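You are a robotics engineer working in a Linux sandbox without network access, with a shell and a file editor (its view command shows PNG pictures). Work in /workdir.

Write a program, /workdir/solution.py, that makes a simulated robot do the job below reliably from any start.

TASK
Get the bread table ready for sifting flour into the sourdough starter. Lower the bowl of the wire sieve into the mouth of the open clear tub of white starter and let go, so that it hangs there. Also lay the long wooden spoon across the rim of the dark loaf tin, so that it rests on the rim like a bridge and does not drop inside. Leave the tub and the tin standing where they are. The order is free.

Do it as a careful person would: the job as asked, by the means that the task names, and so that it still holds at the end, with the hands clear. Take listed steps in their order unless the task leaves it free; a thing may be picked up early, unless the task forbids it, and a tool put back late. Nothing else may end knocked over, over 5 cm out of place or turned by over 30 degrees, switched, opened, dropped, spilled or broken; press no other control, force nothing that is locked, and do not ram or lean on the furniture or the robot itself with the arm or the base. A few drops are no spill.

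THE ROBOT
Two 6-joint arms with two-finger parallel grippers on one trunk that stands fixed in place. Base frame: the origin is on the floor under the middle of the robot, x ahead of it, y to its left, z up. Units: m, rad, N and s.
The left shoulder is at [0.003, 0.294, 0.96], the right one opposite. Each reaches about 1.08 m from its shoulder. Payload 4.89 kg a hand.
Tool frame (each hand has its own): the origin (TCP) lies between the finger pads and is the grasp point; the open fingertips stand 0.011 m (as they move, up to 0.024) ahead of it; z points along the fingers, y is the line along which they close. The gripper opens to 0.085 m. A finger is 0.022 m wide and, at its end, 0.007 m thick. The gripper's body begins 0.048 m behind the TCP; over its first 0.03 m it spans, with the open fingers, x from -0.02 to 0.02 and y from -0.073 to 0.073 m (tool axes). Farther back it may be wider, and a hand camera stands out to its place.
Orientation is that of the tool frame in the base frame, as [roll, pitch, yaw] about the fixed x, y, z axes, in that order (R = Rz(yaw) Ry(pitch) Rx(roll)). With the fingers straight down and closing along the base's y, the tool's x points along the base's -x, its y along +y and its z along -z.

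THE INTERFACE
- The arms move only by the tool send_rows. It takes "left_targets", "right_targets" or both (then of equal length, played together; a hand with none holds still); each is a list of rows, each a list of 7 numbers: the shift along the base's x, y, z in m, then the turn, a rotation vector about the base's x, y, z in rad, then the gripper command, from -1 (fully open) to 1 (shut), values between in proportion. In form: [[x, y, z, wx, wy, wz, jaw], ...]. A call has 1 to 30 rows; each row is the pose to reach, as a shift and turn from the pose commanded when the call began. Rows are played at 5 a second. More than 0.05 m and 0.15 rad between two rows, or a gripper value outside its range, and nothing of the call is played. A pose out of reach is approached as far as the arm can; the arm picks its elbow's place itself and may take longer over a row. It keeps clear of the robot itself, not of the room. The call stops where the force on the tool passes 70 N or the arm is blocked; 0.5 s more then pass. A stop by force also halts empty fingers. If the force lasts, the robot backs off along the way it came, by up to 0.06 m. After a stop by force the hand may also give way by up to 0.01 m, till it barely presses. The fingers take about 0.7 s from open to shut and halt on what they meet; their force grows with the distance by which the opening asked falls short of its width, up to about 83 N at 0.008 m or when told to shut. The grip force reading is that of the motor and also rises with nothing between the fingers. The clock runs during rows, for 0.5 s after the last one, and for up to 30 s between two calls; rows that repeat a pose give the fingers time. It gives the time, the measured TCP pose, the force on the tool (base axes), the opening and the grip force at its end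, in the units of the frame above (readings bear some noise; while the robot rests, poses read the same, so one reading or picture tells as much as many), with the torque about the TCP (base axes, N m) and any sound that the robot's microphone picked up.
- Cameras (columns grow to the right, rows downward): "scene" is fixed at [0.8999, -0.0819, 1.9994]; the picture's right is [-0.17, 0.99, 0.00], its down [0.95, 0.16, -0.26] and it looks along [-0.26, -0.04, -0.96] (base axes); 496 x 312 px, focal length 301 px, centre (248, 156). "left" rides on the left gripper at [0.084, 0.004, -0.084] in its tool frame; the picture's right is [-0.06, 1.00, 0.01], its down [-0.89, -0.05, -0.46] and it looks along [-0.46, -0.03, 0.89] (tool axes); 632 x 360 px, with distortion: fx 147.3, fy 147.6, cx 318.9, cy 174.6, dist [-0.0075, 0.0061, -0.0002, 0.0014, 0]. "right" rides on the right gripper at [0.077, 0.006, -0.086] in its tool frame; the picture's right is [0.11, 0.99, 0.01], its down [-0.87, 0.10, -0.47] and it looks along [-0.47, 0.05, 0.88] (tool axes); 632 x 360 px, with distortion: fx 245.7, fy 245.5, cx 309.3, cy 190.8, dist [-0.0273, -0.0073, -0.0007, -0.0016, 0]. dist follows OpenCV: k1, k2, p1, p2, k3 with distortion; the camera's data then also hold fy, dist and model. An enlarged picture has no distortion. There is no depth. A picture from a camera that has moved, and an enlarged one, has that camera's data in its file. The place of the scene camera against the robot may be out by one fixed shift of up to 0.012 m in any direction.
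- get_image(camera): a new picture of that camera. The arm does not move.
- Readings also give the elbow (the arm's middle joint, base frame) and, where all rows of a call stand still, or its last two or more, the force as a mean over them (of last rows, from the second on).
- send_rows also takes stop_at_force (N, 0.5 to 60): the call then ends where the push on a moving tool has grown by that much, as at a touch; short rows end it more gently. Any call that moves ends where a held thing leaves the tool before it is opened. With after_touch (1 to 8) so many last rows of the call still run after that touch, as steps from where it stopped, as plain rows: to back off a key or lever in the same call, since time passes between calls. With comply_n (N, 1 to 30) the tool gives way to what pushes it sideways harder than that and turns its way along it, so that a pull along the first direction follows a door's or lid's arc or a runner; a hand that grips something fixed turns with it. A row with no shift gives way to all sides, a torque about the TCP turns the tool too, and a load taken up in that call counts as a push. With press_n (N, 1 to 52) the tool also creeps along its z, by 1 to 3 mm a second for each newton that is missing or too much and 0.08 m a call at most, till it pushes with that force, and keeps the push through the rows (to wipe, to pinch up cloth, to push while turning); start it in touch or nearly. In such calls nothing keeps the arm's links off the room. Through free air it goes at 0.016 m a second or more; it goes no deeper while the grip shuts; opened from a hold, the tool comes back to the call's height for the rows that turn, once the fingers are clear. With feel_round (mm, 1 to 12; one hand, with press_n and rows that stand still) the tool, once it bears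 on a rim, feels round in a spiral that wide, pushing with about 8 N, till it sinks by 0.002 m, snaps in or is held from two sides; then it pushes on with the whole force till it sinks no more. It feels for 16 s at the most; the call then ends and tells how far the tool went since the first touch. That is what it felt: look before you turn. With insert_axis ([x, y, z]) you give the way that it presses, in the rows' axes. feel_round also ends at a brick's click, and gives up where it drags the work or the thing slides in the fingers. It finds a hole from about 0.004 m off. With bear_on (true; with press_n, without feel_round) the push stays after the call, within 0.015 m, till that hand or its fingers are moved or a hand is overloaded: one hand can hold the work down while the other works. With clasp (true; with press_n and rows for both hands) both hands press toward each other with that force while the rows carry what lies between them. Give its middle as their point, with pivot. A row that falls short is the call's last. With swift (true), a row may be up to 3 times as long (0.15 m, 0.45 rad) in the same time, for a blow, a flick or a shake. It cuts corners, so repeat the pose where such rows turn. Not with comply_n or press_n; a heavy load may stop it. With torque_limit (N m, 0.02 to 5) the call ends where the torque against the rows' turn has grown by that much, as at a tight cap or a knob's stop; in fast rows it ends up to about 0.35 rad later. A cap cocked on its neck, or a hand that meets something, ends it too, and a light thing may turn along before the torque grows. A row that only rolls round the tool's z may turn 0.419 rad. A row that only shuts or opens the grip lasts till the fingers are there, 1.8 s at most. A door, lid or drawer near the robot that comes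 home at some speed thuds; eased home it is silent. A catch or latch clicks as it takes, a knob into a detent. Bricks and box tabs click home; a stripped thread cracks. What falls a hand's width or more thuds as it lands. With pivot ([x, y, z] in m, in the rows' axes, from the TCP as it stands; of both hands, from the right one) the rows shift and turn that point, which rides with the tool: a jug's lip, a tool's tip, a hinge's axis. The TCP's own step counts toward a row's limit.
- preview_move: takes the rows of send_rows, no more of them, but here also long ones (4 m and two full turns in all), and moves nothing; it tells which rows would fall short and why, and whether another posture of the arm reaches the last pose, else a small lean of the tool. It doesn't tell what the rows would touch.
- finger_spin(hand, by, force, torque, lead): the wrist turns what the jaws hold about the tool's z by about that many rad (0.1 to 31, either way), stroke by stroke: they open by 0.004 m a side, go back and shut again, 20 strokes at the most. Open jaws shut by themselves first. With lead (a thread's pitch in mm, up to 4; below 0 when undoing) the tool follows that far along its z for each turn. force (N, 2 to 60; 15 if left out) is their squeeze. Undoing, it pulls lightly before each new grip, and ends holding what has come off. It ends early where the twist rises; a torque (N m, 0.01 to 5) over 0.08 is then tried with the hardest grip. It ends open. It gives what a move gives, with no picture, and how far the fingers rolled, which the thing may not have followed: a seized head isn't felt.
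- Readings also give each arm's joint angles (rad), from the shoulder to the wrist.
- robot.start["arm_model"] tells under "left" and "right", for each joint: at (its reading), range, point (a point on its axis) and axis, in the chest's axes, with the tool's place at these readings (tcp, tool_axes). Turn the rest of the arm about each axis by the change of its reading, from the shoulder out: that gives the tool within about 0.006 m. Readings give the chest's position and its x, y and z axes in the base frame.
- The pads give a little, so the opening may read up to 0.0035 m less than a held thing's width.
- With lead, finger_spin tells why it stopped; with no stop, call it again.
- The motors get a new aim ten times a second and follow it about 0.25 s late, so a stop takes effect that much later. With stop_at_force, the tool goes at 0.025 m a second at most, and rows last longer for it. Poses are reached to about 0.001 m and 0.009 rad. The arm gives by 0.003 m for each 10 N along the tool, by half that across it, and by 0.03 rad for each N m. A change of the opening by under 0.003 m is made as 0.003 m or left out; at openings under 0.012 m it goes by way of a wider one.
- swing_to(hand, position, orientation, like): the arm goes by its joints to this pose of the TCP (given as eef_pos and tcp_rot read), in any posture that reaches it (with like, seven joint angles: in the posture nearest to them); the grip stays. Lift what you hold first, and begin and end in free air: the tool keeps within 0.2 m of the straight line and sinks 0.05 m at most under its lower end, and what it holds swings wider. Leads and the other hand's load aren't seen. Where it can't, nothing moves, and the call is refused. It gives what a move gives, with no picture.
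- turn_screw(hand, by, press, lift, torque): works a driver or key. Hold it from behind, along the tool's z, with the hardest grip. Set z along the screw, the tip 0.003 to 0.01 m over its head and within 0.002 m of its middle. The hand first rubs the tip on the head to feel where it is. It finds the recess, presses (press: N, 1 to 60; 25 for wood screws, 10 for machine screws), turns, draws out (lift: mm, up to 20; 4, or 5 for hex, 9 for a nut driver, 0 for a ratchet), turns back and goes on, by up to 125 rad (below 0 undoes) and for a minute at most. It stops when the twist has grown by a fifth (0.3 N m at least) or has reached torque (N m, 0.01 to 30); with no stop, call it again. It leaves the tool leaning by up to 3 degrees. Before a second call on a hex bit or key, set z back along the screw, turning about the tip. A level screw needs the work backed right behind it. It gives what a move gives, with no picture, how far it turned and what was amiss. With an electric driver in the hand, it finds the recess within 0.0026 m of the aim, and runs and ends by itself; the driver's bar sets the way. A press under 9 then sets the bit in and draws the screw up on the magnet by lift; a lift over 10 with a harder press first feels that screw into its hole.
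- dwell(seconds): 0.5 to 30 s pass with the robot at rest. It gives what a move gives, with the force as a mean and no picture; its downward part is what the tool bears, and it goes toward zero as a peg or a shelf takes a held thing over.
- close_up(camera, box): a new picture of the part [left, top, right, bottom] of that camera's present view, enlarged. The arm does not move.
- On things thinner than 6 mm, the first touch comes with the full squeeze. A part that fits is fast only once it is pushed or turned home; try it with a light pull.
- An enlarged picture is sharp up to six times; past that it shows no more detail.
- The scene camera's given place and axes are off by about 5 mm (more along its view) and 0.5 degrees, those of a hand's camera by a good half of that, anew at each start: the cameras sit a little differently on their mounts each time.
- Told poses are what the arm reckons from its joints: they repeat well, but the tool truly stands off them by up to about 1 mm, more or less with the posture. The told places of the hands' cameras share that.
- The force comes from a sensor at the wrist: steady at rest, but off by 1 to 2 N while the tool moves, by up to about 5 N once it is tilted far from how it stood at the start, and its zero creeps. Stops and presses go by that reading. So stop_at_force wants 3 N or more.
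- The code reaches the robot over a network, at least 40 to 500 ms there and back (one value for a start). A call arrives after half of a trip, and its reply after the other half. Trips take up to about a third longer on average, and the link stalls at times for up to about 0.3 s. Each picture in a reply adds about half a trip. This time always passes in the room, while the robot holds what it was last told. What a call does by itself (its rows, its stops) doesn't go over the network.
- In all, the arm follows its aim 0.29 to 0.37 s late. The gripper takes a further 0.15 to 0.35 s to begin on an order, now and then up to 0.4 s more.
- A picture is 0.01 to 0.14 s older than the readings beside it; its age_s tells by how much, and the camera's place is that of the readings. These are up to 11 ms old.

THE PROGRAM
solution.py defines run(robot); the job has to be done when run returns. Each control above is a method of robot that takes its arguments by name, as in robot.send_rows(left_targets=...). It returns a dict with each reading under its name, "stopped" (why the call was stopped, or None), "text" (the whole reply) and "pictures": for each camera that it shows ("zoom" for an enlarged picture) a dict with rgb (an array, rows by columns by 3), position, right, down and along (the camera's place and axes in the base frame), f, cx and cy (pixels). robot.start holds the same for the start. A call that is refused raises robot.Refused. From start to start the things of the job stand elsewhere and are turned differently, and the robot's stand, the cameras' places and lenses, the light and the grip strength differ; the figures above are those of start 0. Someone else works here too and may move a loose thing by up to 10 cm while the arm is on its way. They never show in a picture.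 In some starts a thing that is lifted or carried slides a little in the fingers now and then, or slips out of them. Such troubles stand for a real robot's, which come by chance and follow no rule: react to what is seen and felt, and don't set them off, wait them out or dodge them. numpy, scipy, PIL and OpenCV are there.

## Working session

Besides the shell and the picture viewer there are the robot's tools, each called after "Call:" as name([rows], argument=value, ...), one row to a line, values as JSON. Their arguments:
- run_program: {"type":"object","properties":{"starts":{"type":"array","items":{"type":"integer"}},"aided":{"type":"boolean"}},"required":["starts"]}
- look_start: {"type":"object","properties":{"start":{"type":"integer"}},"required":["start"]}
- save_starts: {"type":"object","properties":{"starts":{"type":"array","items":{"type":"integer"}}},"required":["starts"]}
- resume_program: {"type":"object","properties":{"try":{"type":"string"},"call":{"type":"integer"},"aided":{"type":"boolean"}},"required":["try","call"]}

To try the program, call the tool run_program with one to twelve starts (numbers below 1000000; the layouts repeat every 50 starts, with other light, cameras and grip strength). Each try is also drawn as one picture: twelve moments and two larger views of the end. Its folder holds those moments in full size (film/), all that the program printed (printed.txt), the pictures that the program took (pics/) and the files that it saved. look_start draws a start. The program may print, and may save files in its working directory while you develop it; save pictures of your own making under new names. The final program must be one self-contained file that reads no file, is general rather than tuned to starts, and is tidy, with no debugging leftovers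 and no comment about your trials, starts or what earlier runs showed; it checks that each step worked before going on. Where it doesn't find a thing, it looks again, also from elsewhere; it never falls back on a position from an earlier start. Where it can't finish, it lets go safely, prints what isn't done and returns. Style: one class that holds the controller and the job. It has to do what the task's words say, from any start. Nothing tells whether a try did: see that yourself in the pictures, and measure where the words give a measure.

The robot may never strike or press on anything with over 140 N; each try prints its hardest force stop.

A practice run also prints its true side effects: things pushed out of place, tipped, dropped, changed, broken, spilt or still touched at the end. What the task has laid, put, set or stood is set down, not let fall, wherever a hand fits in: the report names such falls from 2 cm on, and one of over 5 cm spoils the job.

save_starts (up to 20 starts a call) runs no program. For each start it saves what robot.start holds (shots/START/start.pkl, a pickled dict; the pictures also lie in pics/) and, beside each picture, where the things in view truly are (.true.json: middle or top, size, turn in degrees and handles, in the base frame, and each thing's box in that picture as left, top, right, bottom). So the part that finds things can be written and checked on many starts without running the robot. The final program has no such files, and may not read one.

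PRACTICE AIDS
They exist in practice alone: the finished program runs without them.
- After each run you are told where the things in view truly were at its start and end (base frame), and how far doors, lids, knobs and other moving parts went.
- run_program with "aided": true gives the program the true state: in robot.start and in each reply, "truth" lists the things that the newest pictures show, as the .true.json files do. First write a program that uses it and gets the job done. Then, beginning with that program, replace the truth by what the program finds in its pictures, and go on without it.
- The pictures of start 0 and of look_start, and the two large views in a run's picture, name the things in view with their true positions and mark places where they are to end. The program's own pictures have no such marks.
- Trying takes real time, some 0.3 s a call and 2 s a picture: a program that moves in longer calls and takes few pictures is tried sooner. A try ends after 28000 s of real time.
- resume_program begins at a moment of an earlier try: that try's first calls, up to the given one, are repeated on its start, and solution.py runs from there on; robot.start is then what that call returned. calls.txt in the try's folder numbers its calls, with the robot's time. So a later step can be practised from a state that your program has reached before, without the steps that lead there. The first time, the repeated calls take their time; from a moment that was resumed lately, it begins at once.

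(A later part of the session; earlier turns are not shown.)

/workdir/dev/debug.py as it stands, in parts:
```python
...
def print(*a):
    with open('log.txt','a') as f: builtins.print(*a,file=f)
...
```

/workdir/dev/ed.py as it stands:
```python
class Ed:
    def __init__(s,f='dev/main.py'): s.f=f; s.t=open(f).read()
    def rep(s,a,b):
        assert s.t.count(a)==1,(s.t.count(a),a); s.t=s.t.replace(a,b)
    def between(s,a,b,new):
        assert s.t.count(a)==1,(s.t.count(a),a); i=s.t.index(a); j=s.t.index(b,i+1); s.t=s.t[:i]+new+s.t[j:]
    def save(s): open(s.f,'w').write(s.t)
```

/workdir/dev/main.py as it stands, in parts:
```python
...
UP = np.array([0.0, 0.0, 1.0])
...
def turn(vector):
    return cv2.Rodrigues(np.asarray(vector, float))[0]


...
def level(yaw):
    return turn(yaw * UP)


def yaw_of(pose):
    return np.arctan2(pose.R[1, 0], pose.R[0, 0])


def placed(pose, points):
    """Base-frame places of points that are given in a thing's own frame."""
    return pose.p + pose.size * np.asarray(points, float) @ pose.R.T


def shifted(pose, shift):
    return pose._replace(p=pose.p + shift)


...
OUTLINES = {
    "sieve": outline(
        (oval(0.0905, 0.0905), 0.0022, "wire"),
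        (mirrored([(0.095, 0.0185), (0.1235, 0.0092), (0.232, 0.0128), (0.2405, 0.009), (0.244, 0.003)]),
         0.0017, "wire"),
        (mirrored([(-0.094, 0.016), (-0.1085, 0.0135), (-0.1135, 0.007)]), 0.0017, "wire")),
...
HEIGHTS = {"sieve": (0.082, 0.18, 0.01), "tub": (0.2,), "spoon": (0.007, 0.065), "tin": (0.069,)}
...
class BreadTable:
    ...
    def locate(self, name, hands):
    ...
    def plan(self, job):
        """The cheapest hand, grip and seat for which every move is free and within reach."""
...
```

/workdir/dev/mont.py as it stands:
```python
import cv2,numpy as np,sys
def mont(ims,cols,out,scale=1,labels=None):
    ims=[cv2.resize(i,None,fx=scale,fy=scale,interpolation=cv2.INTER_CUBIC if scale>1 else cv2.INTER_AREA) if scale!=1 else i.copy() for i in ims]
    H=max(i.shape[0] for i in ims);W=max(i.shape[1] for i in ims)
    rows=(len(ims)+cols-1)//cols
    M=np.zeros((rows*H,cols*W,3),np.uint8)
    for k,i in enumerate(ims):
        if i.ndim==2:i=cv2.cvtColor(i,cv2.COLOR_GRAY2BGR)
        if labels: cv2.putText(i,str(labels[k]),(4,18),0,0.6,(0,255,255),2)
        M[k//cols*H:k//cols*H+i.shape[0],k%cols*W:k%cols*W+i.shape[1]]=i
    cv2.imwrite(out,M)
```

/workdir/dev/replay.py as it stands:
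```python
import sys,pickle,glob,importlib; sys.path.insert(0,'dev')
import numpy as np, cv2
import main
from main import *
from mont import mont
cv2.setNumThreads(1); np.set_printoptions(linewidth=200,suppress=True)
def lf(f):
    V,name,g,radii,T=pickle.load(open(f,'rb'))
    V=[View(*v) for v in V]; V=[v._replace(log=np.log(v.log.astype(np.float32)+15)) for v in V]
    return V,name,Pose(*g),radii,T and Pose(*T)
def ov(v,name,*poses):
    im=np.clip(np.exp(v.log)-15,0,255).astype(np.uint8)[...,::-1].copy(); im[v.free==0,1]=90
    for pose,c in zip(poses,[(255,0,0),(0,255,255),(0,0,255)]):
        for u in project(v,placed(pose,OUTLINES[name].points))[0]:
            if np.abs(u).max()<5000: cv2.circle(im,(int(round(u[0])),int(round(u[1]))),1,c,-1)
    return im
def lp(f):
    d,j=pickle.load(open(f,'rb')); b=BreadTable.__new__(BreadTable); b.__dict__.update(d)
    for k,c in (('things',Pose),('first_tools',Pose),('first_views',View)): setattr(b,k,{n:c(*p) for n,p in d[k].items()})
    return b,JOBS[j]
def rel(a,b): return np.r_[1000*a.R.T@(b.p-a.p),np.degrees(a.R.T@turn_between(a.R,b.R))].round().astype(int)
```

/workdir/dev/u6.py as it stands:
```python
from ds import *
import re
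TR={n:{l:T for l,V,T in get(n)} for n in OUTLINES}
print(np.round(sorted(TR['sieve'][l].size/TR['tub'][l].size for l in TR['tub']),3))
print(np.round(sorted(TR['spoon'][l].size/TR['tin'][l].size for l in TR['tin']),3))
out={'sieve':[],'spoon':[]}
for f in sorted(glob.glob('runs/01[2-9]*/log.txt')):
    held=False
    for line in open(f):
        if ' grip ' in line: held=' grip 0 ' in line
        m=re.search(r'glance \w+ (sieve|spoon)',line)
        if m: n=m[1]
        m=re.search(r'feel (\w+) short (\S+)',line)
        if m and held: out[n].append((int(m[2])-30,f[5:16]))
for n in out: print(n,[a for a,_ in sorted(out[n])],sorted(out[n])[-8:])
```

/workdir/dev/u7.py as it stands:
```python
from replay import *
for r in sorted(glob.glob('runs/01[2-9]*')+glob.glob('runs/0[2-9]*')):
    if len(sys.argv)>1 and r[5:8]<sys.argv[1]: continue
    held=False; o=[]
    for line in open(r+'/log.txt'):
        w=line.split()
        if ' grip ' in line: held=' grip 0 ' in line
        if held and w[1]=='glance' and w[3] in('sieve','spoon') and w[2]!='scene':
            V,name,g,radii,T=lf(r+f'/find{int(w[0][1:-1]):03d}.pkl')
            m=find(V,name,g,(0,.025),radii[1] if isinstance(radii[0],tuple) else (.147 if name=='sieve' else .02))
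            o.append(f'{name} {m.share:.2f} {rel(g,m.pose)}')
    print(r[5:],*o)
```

```bash
cd /workdir; cat dev/main.py dev/debug.py > solution.py; sed -n 8,22p runs/018_start107/log.txt; echo; sed -n 8,60p runs/018_start113/log.txt; grep -h -A12 "SLIP at 0.24" runs/018_start112/log.txt; du -sh runs; df -h /workdir | tail -1
```

```text
[27] glance right sieve share 0.98 p [ 0.532 -0.026  0.985] rpy [  -2    9 -141] size 1.03 ERR [ 1  2 -1] 0% (0s)
[28] grip 0 -> 0.0272 64.9 (0s)
[28] route right 48 [8, 10, 1] top 0.270
SLIP at 0.35
[31] sound ['heard: thud']
[31] grip 0.052199999999999996 -> 0.0528 0.1 (0s)
[32] grip 0 -> 0.0 51.9 (0s)
[33] grip 0 -> 0.0 52.1 (0s)
[34] grip 0.054 -> 0.0538 0.0 (0s)
Setback: slip
[46] measure right sieve share 0.69 p [ 0.513 -0.172  0.991] rpy [ 29   7 -46] size 1.02 ERR [-14 -18  98] 0% (11s)
Setback: no hand can take the sieve to the tub
[50] measure right sieve share 0.67 p [ 0.512 -0.172  0.992] rpy [ 29   7 -46] size 1.02 ERR [-14 -19  99] -0% (18s)
Setback: no hand can take the sieve to the tub
[54] measure right sieve share 0.67 p [ 0.512 -0.172  0.991] rpy [ 29   6 -46] size 1.02 ERR [-14 -18  98] 0% (18s)

[27] glance right sieve share 0.98 p [ 0.651 -0.044  0.883] rpy [  -1    6 -137] size 0.90 ERR [-1  2  2] 0% (0s)
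[28] grip 0 -> 0.0236 86.2 (0s)
[28] route right 48 [9, 15, 1] top 0.270
SLIP at 0.34
[30] sound ['heard: thud']
[30] grip 0.048600000000000004 -> 0.0488 0.1 (0s)
[31] grip 0 -> 0.0 69.0 (0s)
[32] grip 0 -> 0.0 68.6 (0s)
[33] grip 0.054 -> 0.054 0.1 (0s)
Setback: slip
[45] measure right sieve share 0.45 p [ 0.951 -0.21   0.806] rpy [-1 -5 91] size 1.08 ERR [370 -92  -2] 21% (13s)
[50] measure right sieve share 0.96 p [ 0.571 -0.13   0.891] rpy [  -6   27 -140] size 0.89 ERR [-10 -12  84] -1% (1s)
[50] plan right along[0.147] side[0] lean[0.2] seat[0.    3.142] (0s)
[54] grip 0.054 -> 0.054 0.0 (0s)
[55] glance right sieve share 0.98 p [ 0.569 -0.129  0.891] rpy [  -6   28 -140] size 0.89 ERR [-12 -11  84] -1% (0s)
[57] feel False short -0 F [-0.2, -0.7, -0.7] (0s)
[58] glance right sieve share 1.00 p [ 0.569 -0.129  0.89 ] rpy [  -6   28 -140] size 0.89 ERR [-12 -11  83] -1% (0s)
[59] grip 0 -> 0.024 85.7 (0s)
[59] route right 48 [9, 7, 1] top 0.270
[63] glance right tub share 0.83 p [ 0.698 -0.283  0.986] rpy [ 0  0 54] size 0.90 ERR [1 2 2] 0% (0s)
[64] glance right sieve share 0.92 p [ 0.7   -0.281  1.138] rpy [   1    1 -126] size 0.89 ERR [ 3 10 19] -1% (0s)
[67] feel True short 41 F [-0.5, 0.8, -3.0] (0s)
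[68] grip 0.054 -> 0.0536 0.0 (0s)
[74] measure right sieve share 0.92 p [ 0.698 -0.288  0.991] rpy [   1    1 -127] size 0.89 ERR [ 2  2 15] -0% (0s)
[81] measure left tin share 1.00 p [ 0.836 -0.084  0.88 ] rpy [   0    0 -137] size 0.95 ERR [ 3 -3 10] -0% (0s)
[87] measure left spoon share 0.98 p [0.415 0.027 0.82 ] rpy [ 0  0 34] size 0.94 ERR [-1  8  9] -1% (0s)
[87] plan left along[0.02] side[3.142] lean[0.2] seat[ 0.    -1.571] (1s)
[91] grip 0.043 -> 0.0436 0.0 (0s)
[92] glance left spoon share 0.95 p [0.422 0.02  0.821] rpy [ 0  5 34] size 0.94 ERR [ 6  1 10] -1% (0s)
[94] feel True short 7 F [-0.6, 0.7, 1.0] (0s)
[96] glance left spoon share 0.88 p [0.425 0.021 0.823] rpy [ 0  5 34] size 0.94 ERR [ 9  2 12] -1% (0s)
[97] grip 0 -> 0.0108 86.0 (0s)
[97] route left 27 [5, 14, 12, 1] top 0.158
SLIP at 0.18
[100] sound ['heard: thud']
[100] grip 0.0354 -> 0.036 0.1 (0s)
[101] grip 0 -> 0.0 68.1 (0s)
[102] grip 0 -> 0.0 67.9 (0s)
[103] grip 0.043 -> 0.0432 0.0 (0s)
Setback: slip
[117] measure left spoon share 0.99 p [0.435 0.015 0.817] rpy [ 0  0 83] size 0.96 ERR [0 6 6] 0% (0s)
[117] plan left along[-0.01] side[3.142] lean[-0.2] seat[0.    1.571] (1s)
[121] grip 0.043 -> 0.0432 0.1 (0s)
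[122] glance left spoon share 1.00 p [0.439 0.01  0.815] rpy [ 0  0 83] size 0.96 ERR [4 1 4] 0% (0s)
[124] feel True short 10 F [-1.2, 0.3, 1.5] (0s)
[126] glance left spoon share 1.00 p [0.439 0.01  0.813] rpy [ 0  1 83] size 0.96 ERR [4 1 2] 0% (0s)
[127] grip 0 -> 0.0112 86.1 (0s)
[127] route left 27 [5, 31, 12, 1] top 0.155
[133] glance left tin share 0.97 p [ 0.832 -0.086  0.878] rpy [   0    0 -137] size 0.95 ERR [-1 -5  8] -0% (0s)
[134] glance left spoon share 1.00 p [ 0.832 -0.086  0.947] rpy [  0   0 -47] size 0.96 ERR [-2 -4  3] 0% (0s)
[136] feel True short 25 F [-0.5, -0.3, -0.5] (0s)
[137] grip 0.043 -> 0.0432 0.1 (0s)
[143] measure left spoon share 0.99 p [ 0.827 -0.085  0.879] rpy [  0   0 -47] size 0.97 ERR [-6 -2  3] 2% (0s)
SLIP at 0.24
[655] sound ['heard: thud']
[655] grip 0.0362 -> 0.0367 0.0 (0s)
[656] grip 0 -> 0.0 68.1 (0s)
[657] grip 0 -> 0.0 68.8 (0s)
[658] grip 0.043 -> 0.0427 0.0 (0s)
Setback: slip
[671] measure left spoon share 0.99 p [0.537 0.122 0.809] rpy [ 0 -1 69] size 1.01 ERR [ 2 -1 -3] 1% (0s)
[671] plan left along[0.02] side[3.142] lean[-0.2] seat[0.    1.571] (1s)
[675] grip 0.043 -> 0.043 0.2 (0s)
[676] glance left spoon share 0.99 p [0.534 0.121 0.806] rpy [ 0  0 69] size 1.01 ERR [-1 -2 -6] 1% (0s)
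[678] feel True short 21 F [-0.2, -1.7, 0.4] (0s)
[680] glance left spoon share 1.00 p [0.534 0.121 0.804] rpy [ 0 -1 69] size 1.01 ERR [-1 -2 -8] 1% (0s)
6.3G	runs
/dev/vda        252G  8.3G   73G  11% /
```

View /workdir/runs/018_start107/film.png

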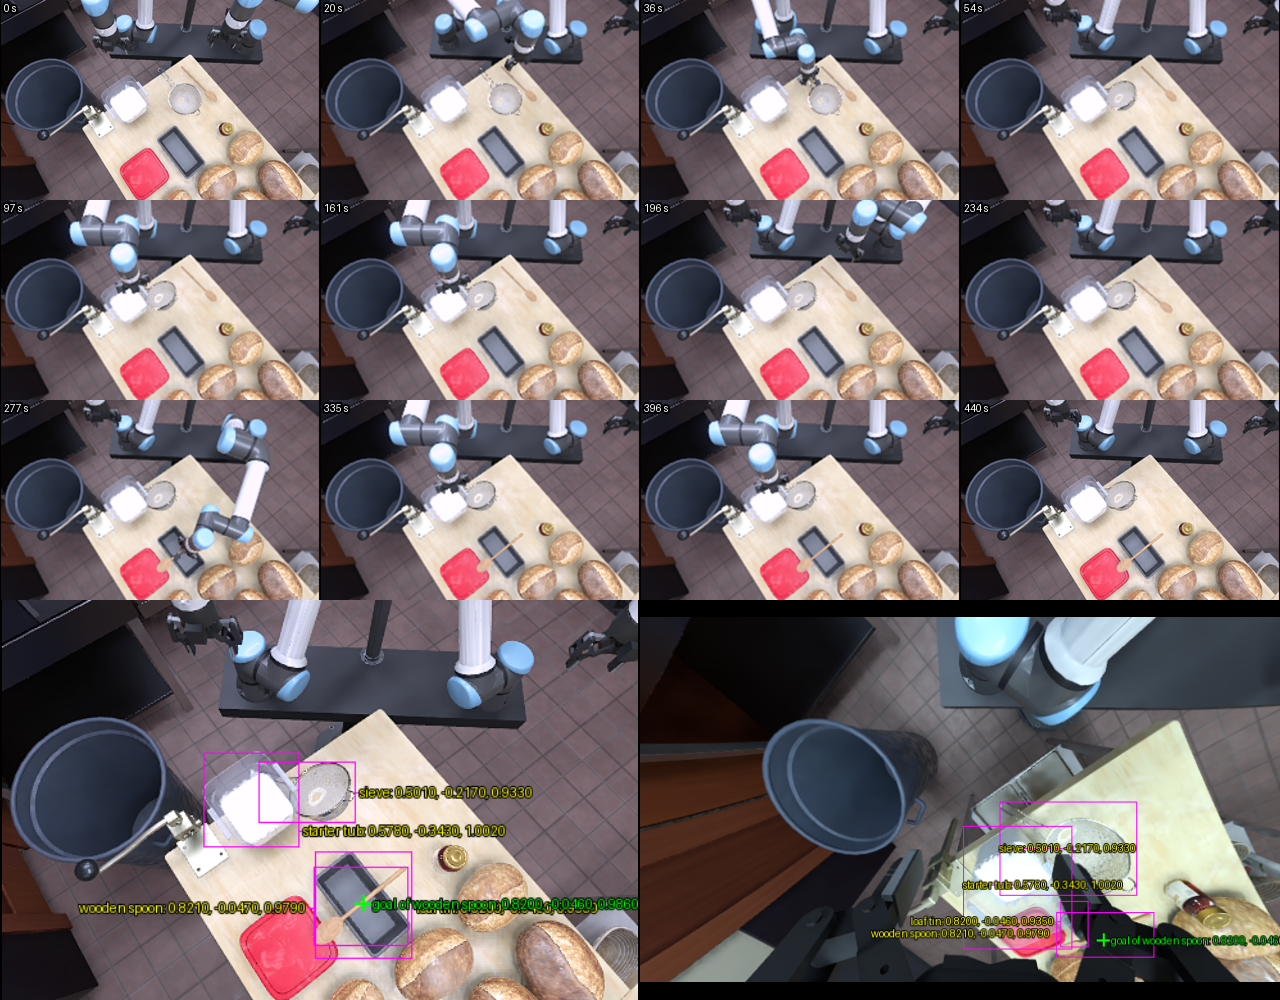

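```bash
cd /workdir && export OMP_NUM_THREADS=1; for s in 106 111 112 114 115; do find runs/018_start$s -name 'find*' -delete; done; cat > dev/u12.py <<'E'
from replay import *
import time
rng=np.random.default_rng(int(sys.argv[1])); n=Counter(); t0=time.time()
for r in sorted(glob.glob('runs/01[367]*'))[int(sys.argv[1])::2]:
    seen=set()
    for f in sorted(glob.glob(f'{r}/plan*.pkl')):
        b,job=lp(f)
        if job.thing in seen: continue
        seen.add(job.thing); T=b.things[job.thing]; k=0
        for _ in range(30):
            a=rng.uniform(0,6.3); P=shifted(T,rng.uniform(.05,.1)*np.array([np.cos(a),np.sin(a),0]))
            P=P._replace(R=level(yaw_of(P)+rng.normal(0,.05))@turn([0,rng.choice([.1,.37]) if job.thing=='sieve' else 0,0]))
            pts=placed(P,OUTLINES[job.thing].points)[:,:2]
            others=np.vstack([placed(p,OUTLINES[m].points)[:,:2] for m,p in b.things.items() if m!=job.thing and not(m=='sieve' and job.thing=='spoon')])
            if np.linalg.norm(pts[:,None]-others,axis=2).min()<.005: continue
            b.things[job.thing]=P; k+=1; t=time.time()
            try: m=b.plan(job)[-1]; n[job.thing,m[0]]+=1
            except RuntimeError as e:
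                n[job.thing,'fail']+=1; print(f,P.p.round(3),round(np.degrees(yaw_of(P))),P.R[2,0].round(2),'tub',b.things['tub'].p.round(3),round(time.time()-t),flush=True)
                pickle.dump((f,tuple(P)),open(f'dev/fail{sys.argv[1]}_{n["sieve","fail"]+n["spoon","fail"]}.pkl','wb'))
            if k>=5: break
print(n,time.time()-t0)
E
(timeout 550 python dev/u12.py 0 > dev/o1.txt &  timeout 550 python dev/u12.py 1 > dev/o2.txt; wait; cat dev/o1.txt dev/o2.txt)
```

```text
Counter({('sieve', 'right'): 90, ('spoon', 'left'): 85}) 79.48474717140198
runs/016_start74/plan305.pkl [0.467 0.034 0.809] -139 0.0 tub [ 0.562 -0.286  0.99 ] 1
Counter({('spoon', 'left'): 89, ('sieve', 'right'): 85, ('spoon', 'fail'): 1}) 75.50429654121399
```

```bash
cd /workdir && cat > dev/e7.py <<'E'
from ed import Ed
e=Ed()
e.rep('''    def locate(self, name, hands):
        for guess''','''    def locate(self, name, hands):
        """Follows up guess after guess until a hand camera sees the thing; tells whether one did."""
        for guess''')
e.rep('''                    self.measured.add(name)
                    return pose
        raise RuntimeError(f"the {name} is nowhere to be seen")
''','''                    self.measured.add(name)
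                    return True
        print(f"The {name} is nowhere to be seen.")
        return False
''')
e.rep('''                if job.holder not in self.measured:
                    holder = self.locate(job.holder, job.hands)
                    self.table = holder.p[2] - holder.size * HEIGHTS[job.holder][0]
                self.locate(job.thing, job.hands)
''','''                if job.holder not in self.measured and not self.locate(job.holder, job.hands):
                    return False
                self.table = placed(self.things[job.holder], -HEIGHTS[job.holder][0] * UP)[2]
                if not self.locate(job.thing, job.hands):
                    return False
''')
e.save()
E
python dev/e7.py; cat dev/main.py dev/debug.py > solution.py; python -c "import solution"
```

```text
(no output)
```

Call:
run_program(starts=[116,117,118,119,120,121,122,123,124,125,126,127], aided=true)

```text
start 116: the program ran to its end; ended at 168 s after 97 calls; force stops 0; side effects: none; picture: runs/019_start116/film.png
truly, at the start (base frame, m): sieve middle [0.457, -0.028, 0.829], turned -144.0 degrees; starter tub middle [0.61, -0.337, 0.876], turned -143.0 degrees; wooden spoon middle [0.479, 0.151, 0.794], turned 37.0 degrees; loaf tin middle [0.768, -0.036, 0.82], turned 47.0 degrees
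truly, at the end (base frame, m): sieve middle [0.562, -0.373, 0.944], turned -144.0 degrees; starter tub middle [0.61, -0.337, 0.876], turned -143.0 degrees; wooden spoon middle [0.769, -0.037, 0.86], turned -43.0 degrees; loaf tin middle [0.768, -0.036, 0.82], turned 47.0 degrees
truly, parts that move: can opener crank turns from 0 (shut) to 360 (open) degrees: 0 at the start, 0 to 0 on the way, 0 at the end; can opener post slides from 0 (shut) to 185 (open) mm: -0 at the start, -0 to -0 on the way, -0 at the end
Done: the sieve hanging in the starter tub. | Done: the spoon lying across the loaf tin. | END calls 97 clock 166.9 cpu 9 |

start 117: the program ran to its end; ended at 125 s after 80 calls; force stops 0; side effects: none; picture: runs/019_start117/film.png
truly, at the start (base frame, m): sieve middle [0.558, 0.033, 0.947], turned -131.0 degrees; starter tub middle [0.758, -0.256, 1.0], turned -128.0 degrees; wooden spoon middle [0.439, 0.15, 0.907], turned -131.0 degrees; loaf tin middle [0.806, 0.065, 0.934], turned -131.0 degrees
truly, at the end (base frame, m): sieve middle [0.718, -0.31, 1.076], turned -128.0 degrees; starter tub middle [0.758, -0.256, 1.0], turned -128.0 degrees; wooden spoon middle [0.806, 0.066, 0.977], turned 139.0 degrees; loaf tin middle [0.806, 0.065, 0.934], turned -131.0 degrees
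truly, parts that move: can opener crank turns from 0 (shut) to 360 (open) degrees: 0 at the start, 0 to 0 on the way, 0 at the end; can opener post slides from 0 (shut) to 208 (open) mm: -0 at the start, -0 to -0 on the way, -0 at the end
Done: the sieve hanging in the starter tub. | Done: the spoon lying across the loaf tin. | END calls 80 clock 125.0 cpu 8 |

start 118: the program ran to its end; ended at 145 s after 80 calls; force stops 0; side effects: none; picture: runs/019_start118/film.png
truly, at the start (base frame, m): sieve middle [0.603, 0.004, 0.872], turned -134.0 degrees; starter tub middle [0.709, -0.258, 0.92], turned 30.0 degrees; wooden spoon middle [0.478, 0.08, 0.835], turned -124.0 degrees; loaf tin middle [0.834, 0.02, 0.862], turned -134.0 degrees
truly, at the end (base frame, m): sieve middle [0.656, -0.291, 0.992], turned -149.0 degrees; starter tub middle [0.709, -0.258, 0.92], turned 30.0 degrees; wooden spoon middle [0.831, 0.021, 0.904], turned 136.0 degrees; loaf tin middle [0.834, 0.02, 0.862], turned -134.0 degrees
truly, parts that move: can opener crank turns from 0 (shut) to 360 (open) degrees: 0 at the start, 0 to 0 on the way, 0 at the end; can opener post slides from 0 (shut) to 192 (open) mm: -0 at the start, -0 to -0 on the way, -0 at the end
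Done: the sieve hanging in the starter tub. | Done: the spoon lying across the loaf tin. | END calls 80 clock 144.2 cpu 8 |

start 119: the program ran to its end; ended at 125 s after 82 calls; force stops 0; side effects: none; picture: runs/019_start119/film.png
truly, at the start (base frame, m): sieve middle [0.537, -0.057, 0.886], turned -141.0 degrees; starter tub middle [0.666, -0.374, 0.936], turned -84.0 degrees; wooden spoon middle [0.427, 0.037, 0.849], turned -149.0 degrees; loaf tin middle [0.77, -0.07, 0.876], turned -141.0 degrees; lid middle [0.643, 0.175, 0.93], turned -171.0 degrees
truly, at the end (base frame, m): sieve middle [0.602, -0.383, 1.007], turned -174.0 degrees; starter tub middle [0.666, -0.374, 0.936], turned -84.0 degrees; wooden spoon middle [0.77, -0.067, 0.917], turned 128.0 degrees; loaf tin middle [0.77, -0.07, 0.876], turned -141.0 degrees
truly, parts that move: can opener crank turns from 0 (shut) to 360 (open) degrees: 0 at the start, 0 to 0 on the way, 0 at the end; can opener post slides from 0 (shut) to 194 (open) mm: -0 at the start, -0 to -0 on the way, -0 at the end
Done: the sieve hanging in the starter tub. | Done: the spoon lying across the loaf tin. | END calls 82 clock 124.7 cpu 8 |

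start 120: the program ran to its end; ended at 133 s after 80 calls; force stops 0; side effects: none; picture: runs/019_start120/film.png
truly, at the start (base frame, m): sieve middle [0.548, 0.067, 0.873], turned -134.0 degrees; starter tub middle [0.647, -0.218, 0.921], turned -78.0 degrees; wooden spoon middle [0.439, 0.215, 0.835], turned 60.0 degrees; loaf tin middle [0.776, 0.085, 0.86], turned -134.0 degrees; lid middle [0.612, 0.305, 0.916], turned 144.0 degrees; honey jar middle [0.612, 0.305, 0.874], turned 144.0 degrees; golden sourdough loaf middle [0.724, 0.385, 0.871]
truly, at the end (base frame, m): sieve middle [0.658, -0.281, 0.991], turned -79.0 degrees; starter tub middle [0.647, -0.218, 0.921], turned -78.0 degrees; wooden spoon middle [0.777, 0.087, 0.897], turned 136.0 degrees; loaf tin middle [0.777, 0.085, 0.86], turned -134.0 degrees; lid middle [0.612, 0.305, 0.916], turned 144.0 degrees
truly, parts that move: can opener crank turns from 0 (shut) to 360 (open) degrees: 0 at the start, 0 to 0 on the way, 0 at the end; can opener post slides from 0 (shut) to 190 (open) mm: -0 at the start, -0 to -0 on the way, -0 at the end
Done: the sieve hanging in the starter tub. | Done: the spoon lying across the loaf tin. | END calls 80 clock 131.9 cpu 7 |

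start 121: the program ran to its end; ended at 158 s after 85 calls; force stops 0; side effects: none; picture: runs/019_start121/film.png
truly, at the start (base frame, m): sieve middle [0.584, 0.016, 0.964], turned -129.0 degrees; starter tub middle [0.741, -0.249, 1.018], turned -159.0 degrees; wooden spoon middle [0.492, 0.207, 0.923], turned 49.0 degrees; loaf tin middle [0.838, 0.058, 0.952], turned -129.0 degrees
truly, at the end (base frame, m): sieve middle [0.676, -0.276, 1.097], turned -159.0 degrees; starter tub middle [0.741, -0.249, 1.018], turned -159.0 degrees; wooden spoon middle [0.836, 0.059, 0.996], turned 141.0 degrees; loaf tin middle [0.838, 0.058, 0.952], turned -129.0 degrees
truly, parts that move: can opener crank turns from 0 (shut) to 360 (open) degrees: 0 at the start, 0 to 0 on the way, 0 at the end; can opener post slides from 0 (shut) to 213 (open) mm: -0 at the start, -0 to -0 on the way, -0 at the end
Done: the sieve hanging in the starter tub. | Done: the spoon lying across the loaf tin. | END calls 85 clock 156.8 cpu 12 |

start 122: the program ran to its end; ended at 159 s after 83 calls; force stops 0; side effects: none; picture: runs/019_start122/film.png
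truly, at the start (base frame, m): sieve middle [0.556, -0.088, 0.862], turned -141.0 degrees; starter tub middle [0.62, -0.352, 0.91], turned -56.0 degrees; wooden spoon middle [0.447, 0.08, 0.826], turned -146.0 degrees; loaf tin middle [0.785, -0.099, 0.853], turned -141.0 degrees
truly, at the end (base frame, m): sieve middle [0.569, -0.386, 0.981], turned -147.0 degrees; starter tub middle [0.62, -0.352, 0.91], turned -56.0 degrees; wooden spoon middle [0.786, -0.102, 0.895], turned -52.0 degrees; loaf tin middle [0.785, -0.099, 0.853], turned -141.0 degrees
truly, parts that move: can opener crank turns from 0 (shut) to 360 (open) degrees: 0 at the start, 0 to 0 on the way, 0 at the end; can opener post slides from 0 (shut) to 190 (open) mm: -0 at the start, -0 to -0 on the way, -0 at the end
Done: the sieve hanging in the starter tub. | Done: the spoon lying across the loaf tin. | END calls 83 clock 157.8 cpu 8 |

start 123: the program ran to its end; ended at 114 s after 79 calls; force stops 0; side effects: none; picture: runs/019_start123/film.png
truly, at the start (base frame, m): sieve middle [0.556, -0.045, 0.863], turned 42.0 degrees; starter tub middle [0.709, -0.211, 0.91], turned -130.0 degrees; wooden spoon middle [0.466, 0.071, 0.826], turned 49.0 degrees; loaf tin middle [0.753, 0.116, 0.85], turned -39.0 degrees
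truly, at the end (base frame, m): sieve middle [0.756, -0.249, 0.98], turned -39.0 degrees; starter tub middle [0.709, -0.211, 0.91], turned -130.0 degrees; wooden spoon middle [0.761, 0.124, 0.886], turned 74.0 degrees; loaf tin middle [0.753, 0.116, 0.85], turned -39.0 degrees
truly, parts that move: can opener crank turns from 0 (shut) to 360 (open) degrees: 0 at the start, 0 to 0 on the way, 0 at the end; can opener post slides from 0 (shut) to 188 (open) mm: -0 at the start, -0 to -0 on the way, -0 at the end
Done: the sieve hanging in the starter tub. | Done: the spoon lying across the loaf tin. | END calls 79 clock 113.5 cpu 7 |

start 124: the program ran to its end; ended at 198 s after 98 calls; force stops 0; side effects: none; picture: runs/019_start124/film.png
truly, at the start (base frame, m): sieve middle [0.486, -0.074, 0.848], turned -141.0 degrees; starter tub middle [0.565, -0.282, 0.895], turned -144.0 degrees; wooden spoon middle [0.437, 0.084, 0.811], turned -138.0 degrees; loaf tin middle [0.712, -0.086, 0.836], turned -141.0 degrees; can opener crank middle [0.668, -0.612, 0.931], turned to 0.0 degrees (shut 0.0, open 360.0)
truly, at the end (base frame, m): sieve middle [0.516, -0.319, 0.964], turned -144.0 degrees; starter tub middle [0.565, -0.282, 0.895], turned -144.0 degrees; wooden spoon middle [0.712, -0.087, 0.874], turned -52.0 degrees; loaf tin middle [0.712, -0.086, 0.836], turned -141.0 degrees
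truly, parts that move: can opener crank turns from 0 (shut) to 360 (open) degrees: 0 at the start, 0 to 0 on the way, 0 at the end; can opener post slides from 0 (shut) to 188 (open) mm: -0 at the start, -0 to -0 on the way, -0 at the end
Done: the sieve hanging in the starter tub. | Done: the spoon lying across the loaf tin. | END calls 98 clock 196.7 cpu 9 |

start 125: the program ran to its end; ended at 192 s after 107 calls; force stops 0; side effects: none; picture: runs/019_start125/film.png
truly, at the start (base frame, m): sieve middle [0.585, -0.042, 0.935], turned -138.0 degrees; starter tub middle [0.667, -0.305, 0.988], turned -132.0 degrees; wooden spoon middle [0.488, 0.134, 0.895], turned 37.0 degrees; loaf tin middle [0.836, -0.039, 0.925], turned -138.0 degrees
truly, at the end (base frame, m): sieve middle [0.617, -0.257, 1.065], turned 138.0 degrees; starter tub middle [0.667, -0.305, 0.988], turned -132.0 degrees; wooden spoon middle [0.837, -0.038, 0.97], turned 132.0 degrees; loaf tin middle [0.836, -0.039, 0.925], turned -138.0 degrees
truly, parts that move: can opener crank turns from 0 (shut) to 360 (open) degrees: 0 at the start, 0 to 0 on the way, 0 at the end; can opener post slides from 0 (shut) to 209 (open) mm: -0 at the start, -0 to -0 on the way, -0 at the end
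Done: the sieve hanging in the starter tub. | Done: the spoon lying across the loaf tin. | END calls 107 clock 190.6 cpu 12 |

start 126: the program ran to its end; ended at 136 s after 82 calls; force stops 0; side effects: none; picture: runs/019_start126/film.png
truly, at the start (base frame, m): sieve middle [0.582, -0.052, 0.866], turned -136.0 degrees; starter tub middle [0.676, -0.279, 0.915], turned 119.0 degrees; wooden spoon middle [0.551, 0.197, 0.829], turned -146.0 degrees; loaf tin middle [0.812, -0.043, 0.854], turned -136.0 degrees
truly, at the end (base frame, m): sieve middle [0.622, -0.311, 0.985], turned -151.0 degrees; starter tub middle [0.676, -0.279, 0.915], turned 119.0 degrees; wooden spoon middle [0.812, -0.041, 0.893], turned 134.0 degrees; loaf tin middle [0.812, -0.043, 0.854], turned -136.0 degrees
truly, parts that move: can opener crank turns from 0 (shut) to 360 (open) degrees: 0 at the start, 0 to 0 on the way, 0 at the end; can opener post slides from 0 (shut) to 191 (open) mm: -0 at the start, -0 to -0 on the way, -0 at the end
Done: the sieve hanging in the starter tub. | Done: the spoon lying across the loaf tin. | END calls 82 clock 135.0 cpu 9 |

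start 127: the program ran to its end; ended at 135 s after 80 calls; force stops 0; side effects: none; picture: runs/019_start127/film.png
truly, at the start (base frame, m): sieve middle [0.49, -0.01, 0.827], turned -137.0 degrees; starter tub middle [0.615, -0.312, 0.874], turned -149.0 degrees; wooden spoon middle [0.396, 0.105, 0.792], turned -137.0 degrees; loaf tin middle [0.712, -0.005, 0.817], turned -137.0 degrees; can opener crank middle [0.702, -0.566, 0.91], turned to 0.0 degrees (shut 0.0, open 360.0)
truly, at the end (base frame, m): sieve middle [0.563, -0.344, 0.942], turned -149.0 degrees; starter tub middle [0.615, -0.312, 0.874], turned -149.0 degrees; wooden spoon middle [0.711, -0.004, 0.857], turned 133.0 degrees; loaf tin middle [0.712, -0.005, 0.817], turned -137.0 degrees
truly, parts that move: can opener crank turns from 0 (shut) to 360 (open) degrees: 0 at the start, 0 to 0 on the way, 0 at the end; can opener post slides from 0 (shut) to 185 (open) mm: -0 at the start, -0 to -0 on the way, -0 at the end
Done: the sieve hanging in the starter tub. | Done: the spoon lying across the loaf tin. | END calls 80 clock 134.2 cpu 6 |
```

```bash
cd /workdir && export OMP_NUM_THREADS=1; python dev/stats.py 019; python dev/u7.py 019; python dev/u6.py | tail -2 | cut -c1-400; tail -18 runs/019_start123/log.txt; cat runs/019_start125/log.txt | cut -c1-130
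```

```text
sieve glance hand held 12 med 0.98 low [(0.91, '019:121/33'), (0.94, '019:118/33'), (0.95, '019:122/33')] maxxy 9 019:125/34 z 8.0 21.0
sieve glance hand pick 26 med 0.99 low [(0.24, '019:116/23'), (0.27, '019:124/24'), (0.97, '019:117/24')] maxxy 90 019:124/24 z -5.0 53.0
sieve glance scene post 12 med 0.98 low [(0.91, '019:118/79'), (0.93, '019:120/79'), (0.95, '019:126/81')] maxxy 19 019:123/78 z 4.0 23.0
sieve measure hand pick 4 med 0.96 low [(0.89, '019:124/32'), (0.96, '019:116/30'), (0.96, '019:116/34')] maxxy 11 019:124/32 z 6.0 53.0
sieve measure hand post 12 med 0.95 low [(0.86, '019:118/43'), (0.87, '019:121/44'), (0.91, '019:119/44')] maxxy 6 019:118/43 z 6.0 17.0
sieve measure hand pre 12 med 0.97 low [(0.94, '019:117/19'), (0.94, '019:121/19'), (0.95, '019:118/19')] maxxy 5 019:121/19 z -4.0 7.0
spoon glance hand held 12 med 1.0 low [(0.84, '019:123/67'), (1.0, '019:116/84'), (1.0, '019:117/68')] maxxy 7 019:123/67 z -6.0 3.0
spoon glance hand pick 26 med 1.0 low [(0.13, '019:125/66'), (0.98, '019:119/64'), (0.99, '019:123/61')] maxxy 75 019:125/66 z -7.0 4.0
spoon glance scene post 12 med 0.99 low [(0.8, '019:125/107'), (0.86, '019:121/85'), (0.88, '019:126/82')] maxxy 19 019:123/79 z -8.0 3.0
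spoon measure hand pick 2 med 0.96 low [(0.87, '019:125/74'), (0.96, '019:125/80')] maxxy 16 019:125/74 z -1.0 1.0
spoon measure hand post 12 med 0.93 low [(0.8, '019:121/82'), (0.81, '019:126/79'), (0.84, '019:125/104')] maxxy 9 019:125/104 z -6.0 6.0
spoon measure hand pre 12 med 0.99 low [(0.96, '019:125/57'), (0.98, '019:117/53'), (0.98, '019:122/55')] maxxy 6 019:120/53 z -6.0 4.0
tin glance hand held 12 med 0.89 low [(0.83, '019:126/69'), (0.85, '019:121/71'), (0.88, '019:120/67')] maxxy 7 019:125/94 z -3.0 5.0
tin measure hand pre 12 med 1.0 low [(1.0, '019:116/63'), (1.0, '019:117/48'), (1.0, '019:118/48')] maxxy 7 019:120/48 z -3.0 5.0
tub glance hand held 12 med 0.9 low [(0.81, '019:124/49'), (0.85, '019:117/32'), (0.85, '019:120/32')] maxxy 6 019:125/33 z -4.0 8.0
tub measure hand pre 12 med 0.95 low [(0.82, '019:117/15'), (0.93, '019:119/15'), (0.95, '019:120/15')] maxxy 5 019:125/15 z -4.0 8.0
[]
019_start116 sieve 0.97 [-1  2  0 -1  0  0] spoon 1.00 [ 0 -3  0  0  0  0]
019_start117 sieve 1.00 [-1 -1  0  1  0 -1] spoon 1.00 [ 0 -1  0  0  0  0]
019_start118 sieve 0.94 [-1 -1 -4  1 -2 -1] spoon 1.00 [-1  2  0  0 -1  0]
019_start119 sieve 1.00 [-1 -1  1  1  0  1] spoon 1.00 [0 0 0 0 0 0]
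019_start120 sieve 0.97 [ 0 -1 -1  1  0  0] spoon 1.00 [ 0 -3  0  0  0 -1]
019_start121 sieve 0.91 [ 0 -4 -1  6  0  1] spoon 1.00 [ 0 -1  0  0  0 -1]
019_start122 sieve 0.95 [ 0 -1 -1  1 -1  0] spoon 1.00 [-1 -1  0  0 -1  0]
019_start123 sieve 1.00 [-1  1  0 -1  0 -1] spoon 0.84 [0 0 0 0 0 0]
019_start124 sieve 0.98 [ 0 -2 -2  1 -1  0] spoon 1.00 [ 0 -2  0  0  0  0]
019_start125 sieve 0.98 [ 0 -2 -1  1  0  0] spoon 1.00 [ 0 -2  0  0  0  0]
019_start126 sieve 0.95 [-1  0  0  0  0  0] spoon 1.00 [ 0 -1 -1  0 -1 -1]
019_start127 sieve 0.98 [ 0  0 -1  1  0  0] spoon 1.00 [0 1 0 0 0 0]
sieve [-8, -7, -5, -5, -4, -4, -4, -4, -4, -3, -3, -3, -3, -3, -3, -3, -2, -2, -2, -2, -2, -2, -2, -2, -2, -2, -2, -2, -2, -2, -2, -2, -1, -1, -1, -1, -1, -1, -1, -1, -1, -1, -1, 0, 0, 0, 0, 0, 0, 0, 0, 0, 0, 0, 3, 5, 8, 8, 11, 11, 11, 11, 15, 18, 31] [(8, '012_start52'), (11, '012_start53'), (11, '016_start76'), (11, '016_start78'), (11, '018_start11'), (15, '013_start64'), (18, '012_start58'), (
spoon [-5, -5, -5, -5, -5, -5, -4, -4, -4, -4, -4, -4, -4, -4, -4, -3, -3, -3, -3, -3, -3, -3, -3, -3, -3, -3, -3, -3, -2, -2, -2, -2, -2, -2, -2, -2, -2, -2, -2, -2, -2, -2, -2, -2, -1, -1, -1, -1, -1, -1, -1, -1, 0, 0, 0, 0, 0, 0, 1, 1, 1, 2, 2, 2, 3, 4, 4, 6, 17, 17, 27, 28, 29, 30, 30, 31, 31, 31, 31, 32, 33, 33, 33] [(31, '013_start67'), (31, '013_start67'), (31, '013_start67'), (31, '013_sta
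[52] measure left spoon share 0.99 p [0.469 0.066 0.819] rpy [ 0  0 49] size 0.89 ERR [ 3 -5 -6] 1% (0s)
[52] plan left along[0.02] side[3.142] lean[0] seat[0.    2.011] (0s)
[56] grip 0.043 -> 0.0435 0.0 (0s)
[57] glance left spoon share 1.00 p [0.462 0.066 0.818] rpy [ 0  1 49] size 0.89 ERR [-4 -5 -7] 1% (0s)
[59] feel True short 22 F [-0.3, 0.7, 1.3] (0s)
[61] glance left spoon share 0.99 p [0.462 0.066 0.819] rpy [ 0  1 49] size 0.89 ERR [-4 -5 -6] 1% (0s)
[62] grip 0 -> 0.0099 28.3 (0s)
[62] route left 27 [8, 9, 5] top 0.270
[66] glance left tin share 0.89 p [0.752 0.11  0.877] rpy [  0   0 -39] size 0.89 ERR [-1 -6 -3] 0% (0s)
[67] glance left spoon share 0.84 p [0.758 0.112 0.945] rpy [ 0  0 76] size 0.89 ERR [-2 -7 -6] 1% (0s)
[69] feel True short 27 F [0.3, 0.0, 0.7] (0s)
[70] grip 0.043 -> 0.0435 0.0 (0s)
[76] measure left spoon share 0.93 p [0.765 0.12  0.879] rpy [ 0  1 73] size 0.88 ERR [ 4 -4 -6] 0% (0s)
[78] glance scene sieve share 0.97 p [ 0.694 -0.201  1.004] rpy [ -2   0 -38] size 0.92 ERR [-16  11  10] 0% (0s)
[79] glance scene spoon share 0.95 p [0.745 0.134 0.884] rpy [ 0 -1 73] size 0.88 ERR [-16  10  -1] 0% (0s)
Done: the sieve hanging in the starter tub.
Done: the spoon lying across the loaf tin.
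END calls 79 clock 113.5 cpu 7
[11] survey table 0.880 err -7 sieve 12 tub 11 spoon 7 tin 16 (4s)
[15] measure right tub share 0.95 p [ 0.664 -0.309  1.089] rpy [ 0  0 48] size 1.01 ERR [-3 -4  0] -0% (0s)
[19] measure right sieve share 0.97 p [ 0.632 -0.002  0.97 ] rpy [  -1    6 -138] size 1.02 ERR [-1 -4 -3] 1% (0s)
[19] plan right along[0.147] side[0] lean[0] seat[0.    1.571] (0s)
[23] grip 0.054 -> 0.0543 0.1 (0s)
[24] glance right sieve share 0.97 p [0.634 0.007 0.968] rpy [  -3    6 -138] size 1.02 ERR [ 1  5 -5] 1% (0s)
[26] feel False short -0 F [-0.1, 0.3, 0.4] (0s)
[27] glance right sieve share 1.00 p [0.635 0.006 0.972] rpy [  -3    6 -138] size 1.02 ERR [ 2  5 -1] 1% (0s)
[28] grip 0 -> 0.0267 66.3 (0s)
[28] route right 48 [8, 38, 1] top 0.270
[33] glance right tub share 0.92 p [ 0.673 -0.305  1.089] rpy [ 0  0 48] size 1.01 ERR [6 0 0] -0% (0s)
[34] glance right sieve share 0.98 p [ 0.666 -0.307  1.237] rpy [  1   0 138] size 1.02 ERR [ 9 -3 14] 1% (0s)
[37] feel True short 29 F [-0.3, -0.2, -2.4] (0s)
[38] grip 0.054 -> 0.0537 0.0 (0s)
[44] measure right sieve share 0.98 p [ 0.665 -0.306  1.095] rpy [  0   0 139] size 1.01 ERR [ 0 -6 14] -0% (0s)
[51] measure left tin share 1.00 p [ 0.833 -0.042  0.959] rpy [   0    0 -138] size 1.08 ERR [-3 -3 -3] 0% (0s)
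[57] measure left spoon share 0.96 p [0.492 0.132 0.89 ] rpy [ 0  0 37] size 1.09 ERR [ 4 -2 -4] 0% (0s)
[57] plan left along[0.02] side[3.142] lean[0.2] seat[ 0.    -1.571] (1s)
[61] grip 0.043 -> 0.0429 0.1 (0s)
[62] glance left spoon share 1.00 p [0.483 0.129 0.891] rpy [ 0  1 37] size 1.09 ERR [-5 -5 -3] 0% (0s)
[64] feel True short 26 F [-0.1, 0.2, 1.7] (0s)
[66] glance left spoon share 0.13 p [0.473 0.142 0.887] rpy [ 0  1 29] size 1.09 ERR [68 32 -7] 0% (0s)
[67] grip 0.043 -> 0.0429 0.0 (0s)
[74] measure left spoon share 0.87 p [0.419 0.117 0.895] rpy [ 0  0 37] size 0.99 ERR [14  7  1] -9% (0s)
[80] measure left spoon share 0.96 p [0.409 0.11  0.893] rpy [ 0  1 37] size 1.07 ERR [ 4  0 -1] -1% (0s)
[80] plan left along[0.02] side[3.142] lean[0.2] seat[ 0.    -1.571] (1s)
[84] grip 0.043 -> 0.0435 0.1 (0s)
[85] glance left spoon share 1.00 p [0.402 0.106 0.893] rpy [ 0  1 37] size 1.07 ERR [-3 -4 -1] -1% (0s)
[87] feel True short 16 F [0.3, -0.3, 1.0] (0s)
[89] glance left spoon share 1.00 p [0.401 0.106 0.893] rpy [ 0  1 37] size 1.07 ERR [-4 -4 -1] -1% (0s)
[90] grip 0 -> 0.012 66.3 (0s)
[90] route left 27 [5, 13, 1] top 0.155
[94] glance left tin share 0.89 p [ 0.842 -0.042  0.961] rpy [   0    0 -138] size 1.08 ERR [ 6 -3 -1] 0% (0s)
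[95] glance left spoon share 1.00 p [ 0.836 -0.04   1.026] rpy [  0  -1 132] size 1.07 ERR [ 6 -3 -2] -1% (0s)
[97] feel True short 30 F [-0.2, 0.1, 1.0] (0s)
[98] grip 0.043 -> 0.0435 0.1 (0s)
[104] measure left spoon share 0.84 p [ 0.845 -0.042  0.967] rpy [  0   1 132] size 1.09 ERR [ 8 -4 -2] 1% (3s)
[106] glance scene sieve share 0.98 p [ 0.671 -0.301  1.101] rpy [  0   0 138] size 1.01 ERR [ 6 -1 20] -0% (0s)
[107] glance scene spoon share 0.80 p [ 0.841 -0.038  0.967] rpy [  0   2 132] size 1.09 ERR [ 4  0 -2] 1% (0s)
Done: the sieve hanging in the starter tub.
Done: the spoon lying across the loaf tin.
END calls 107 clock 190.6 cpu 12
```

View /workdir/runs/019_start123/film.png

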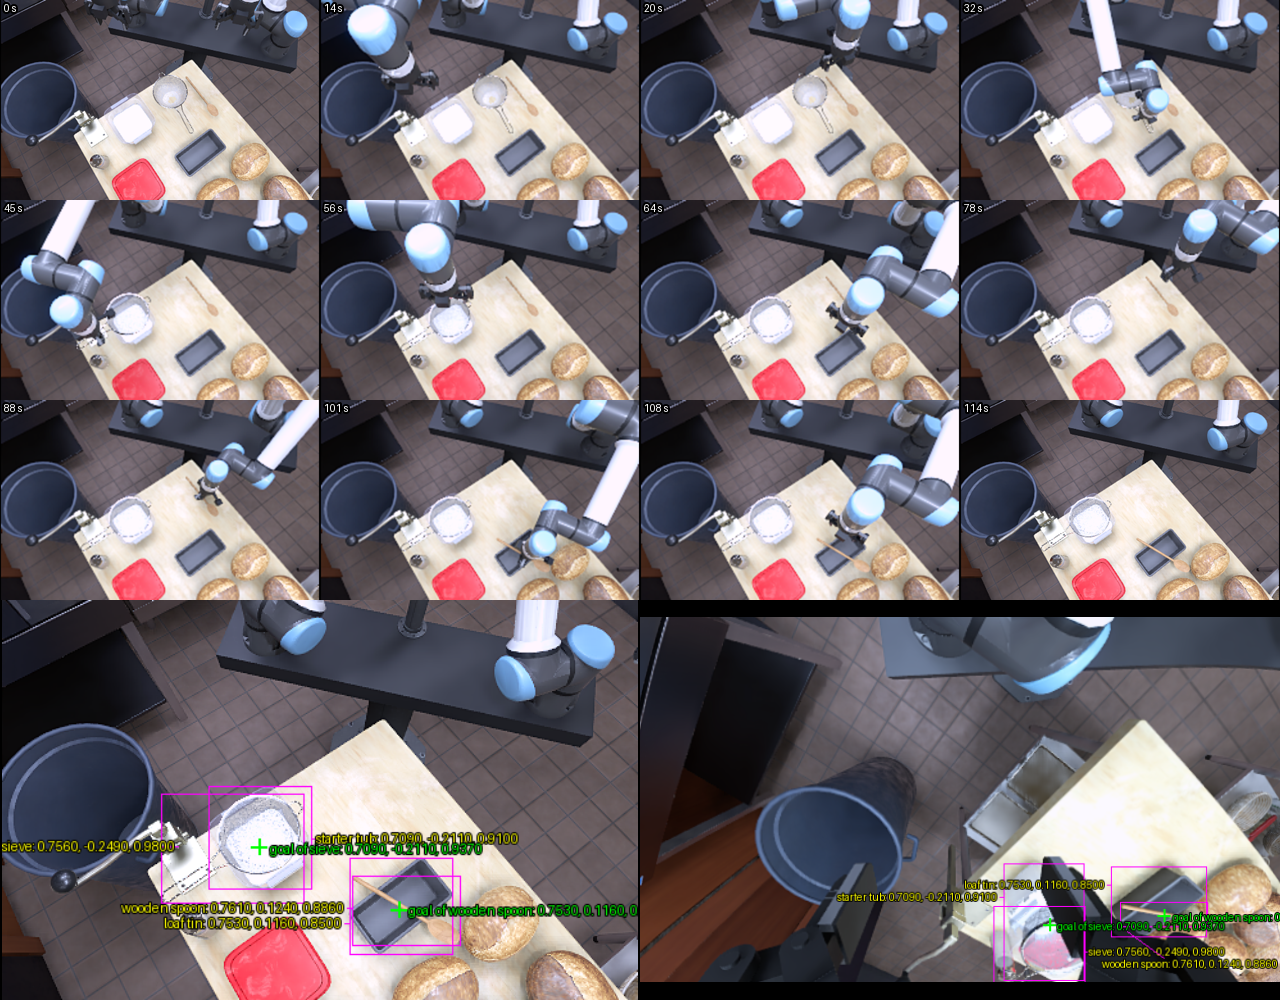

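```bash
cd /workdir && export OMP_NUM_THREADS=1; cat > dev/u13.py <<'E'
from replay import *
ims=[]
for c in (66,76,79):
    V,name,g,radii,T=lf(f'runs/019_start123/find{c:03d}.pkl'); print(c,name,T.p.round(4),g.p.round(4))
    ims+=[ov(v,name) for v in V]
print(lf('runs/019_start123/find067.pkl')[4].p)
mont(ims,2,'dev/o.jpg')
E
python dev/u13.py; sed -n 62,74p runs/019_start123/calls.txt | cut -c1-250
```

```text
66 tin [0.753 0.116 0.88 ] [0.7571 0.1123 0.8766]
76 spoon [0.761 0.124 0.885] [0.7529 0.1102 0.8797]
79 spoon [0.761 0.124 0.885] [0.7651 0.1195 0.8792]
[0.76  0.119 0.951]
62 88.3 s send_rows
63 90.7 s send_rows
64 93.2 s send_rows
65 95.0 s send_rows
66 95.1 s close_up
67 95.2 s close_up
68 96.4 s send_rows
69 99.8 s send_rows
70 101.4 s send_rows
71 102.5 s send_rows
72 104.3 s send_rows
73 107.5 s send_rows
74 107.6 s close_up
```

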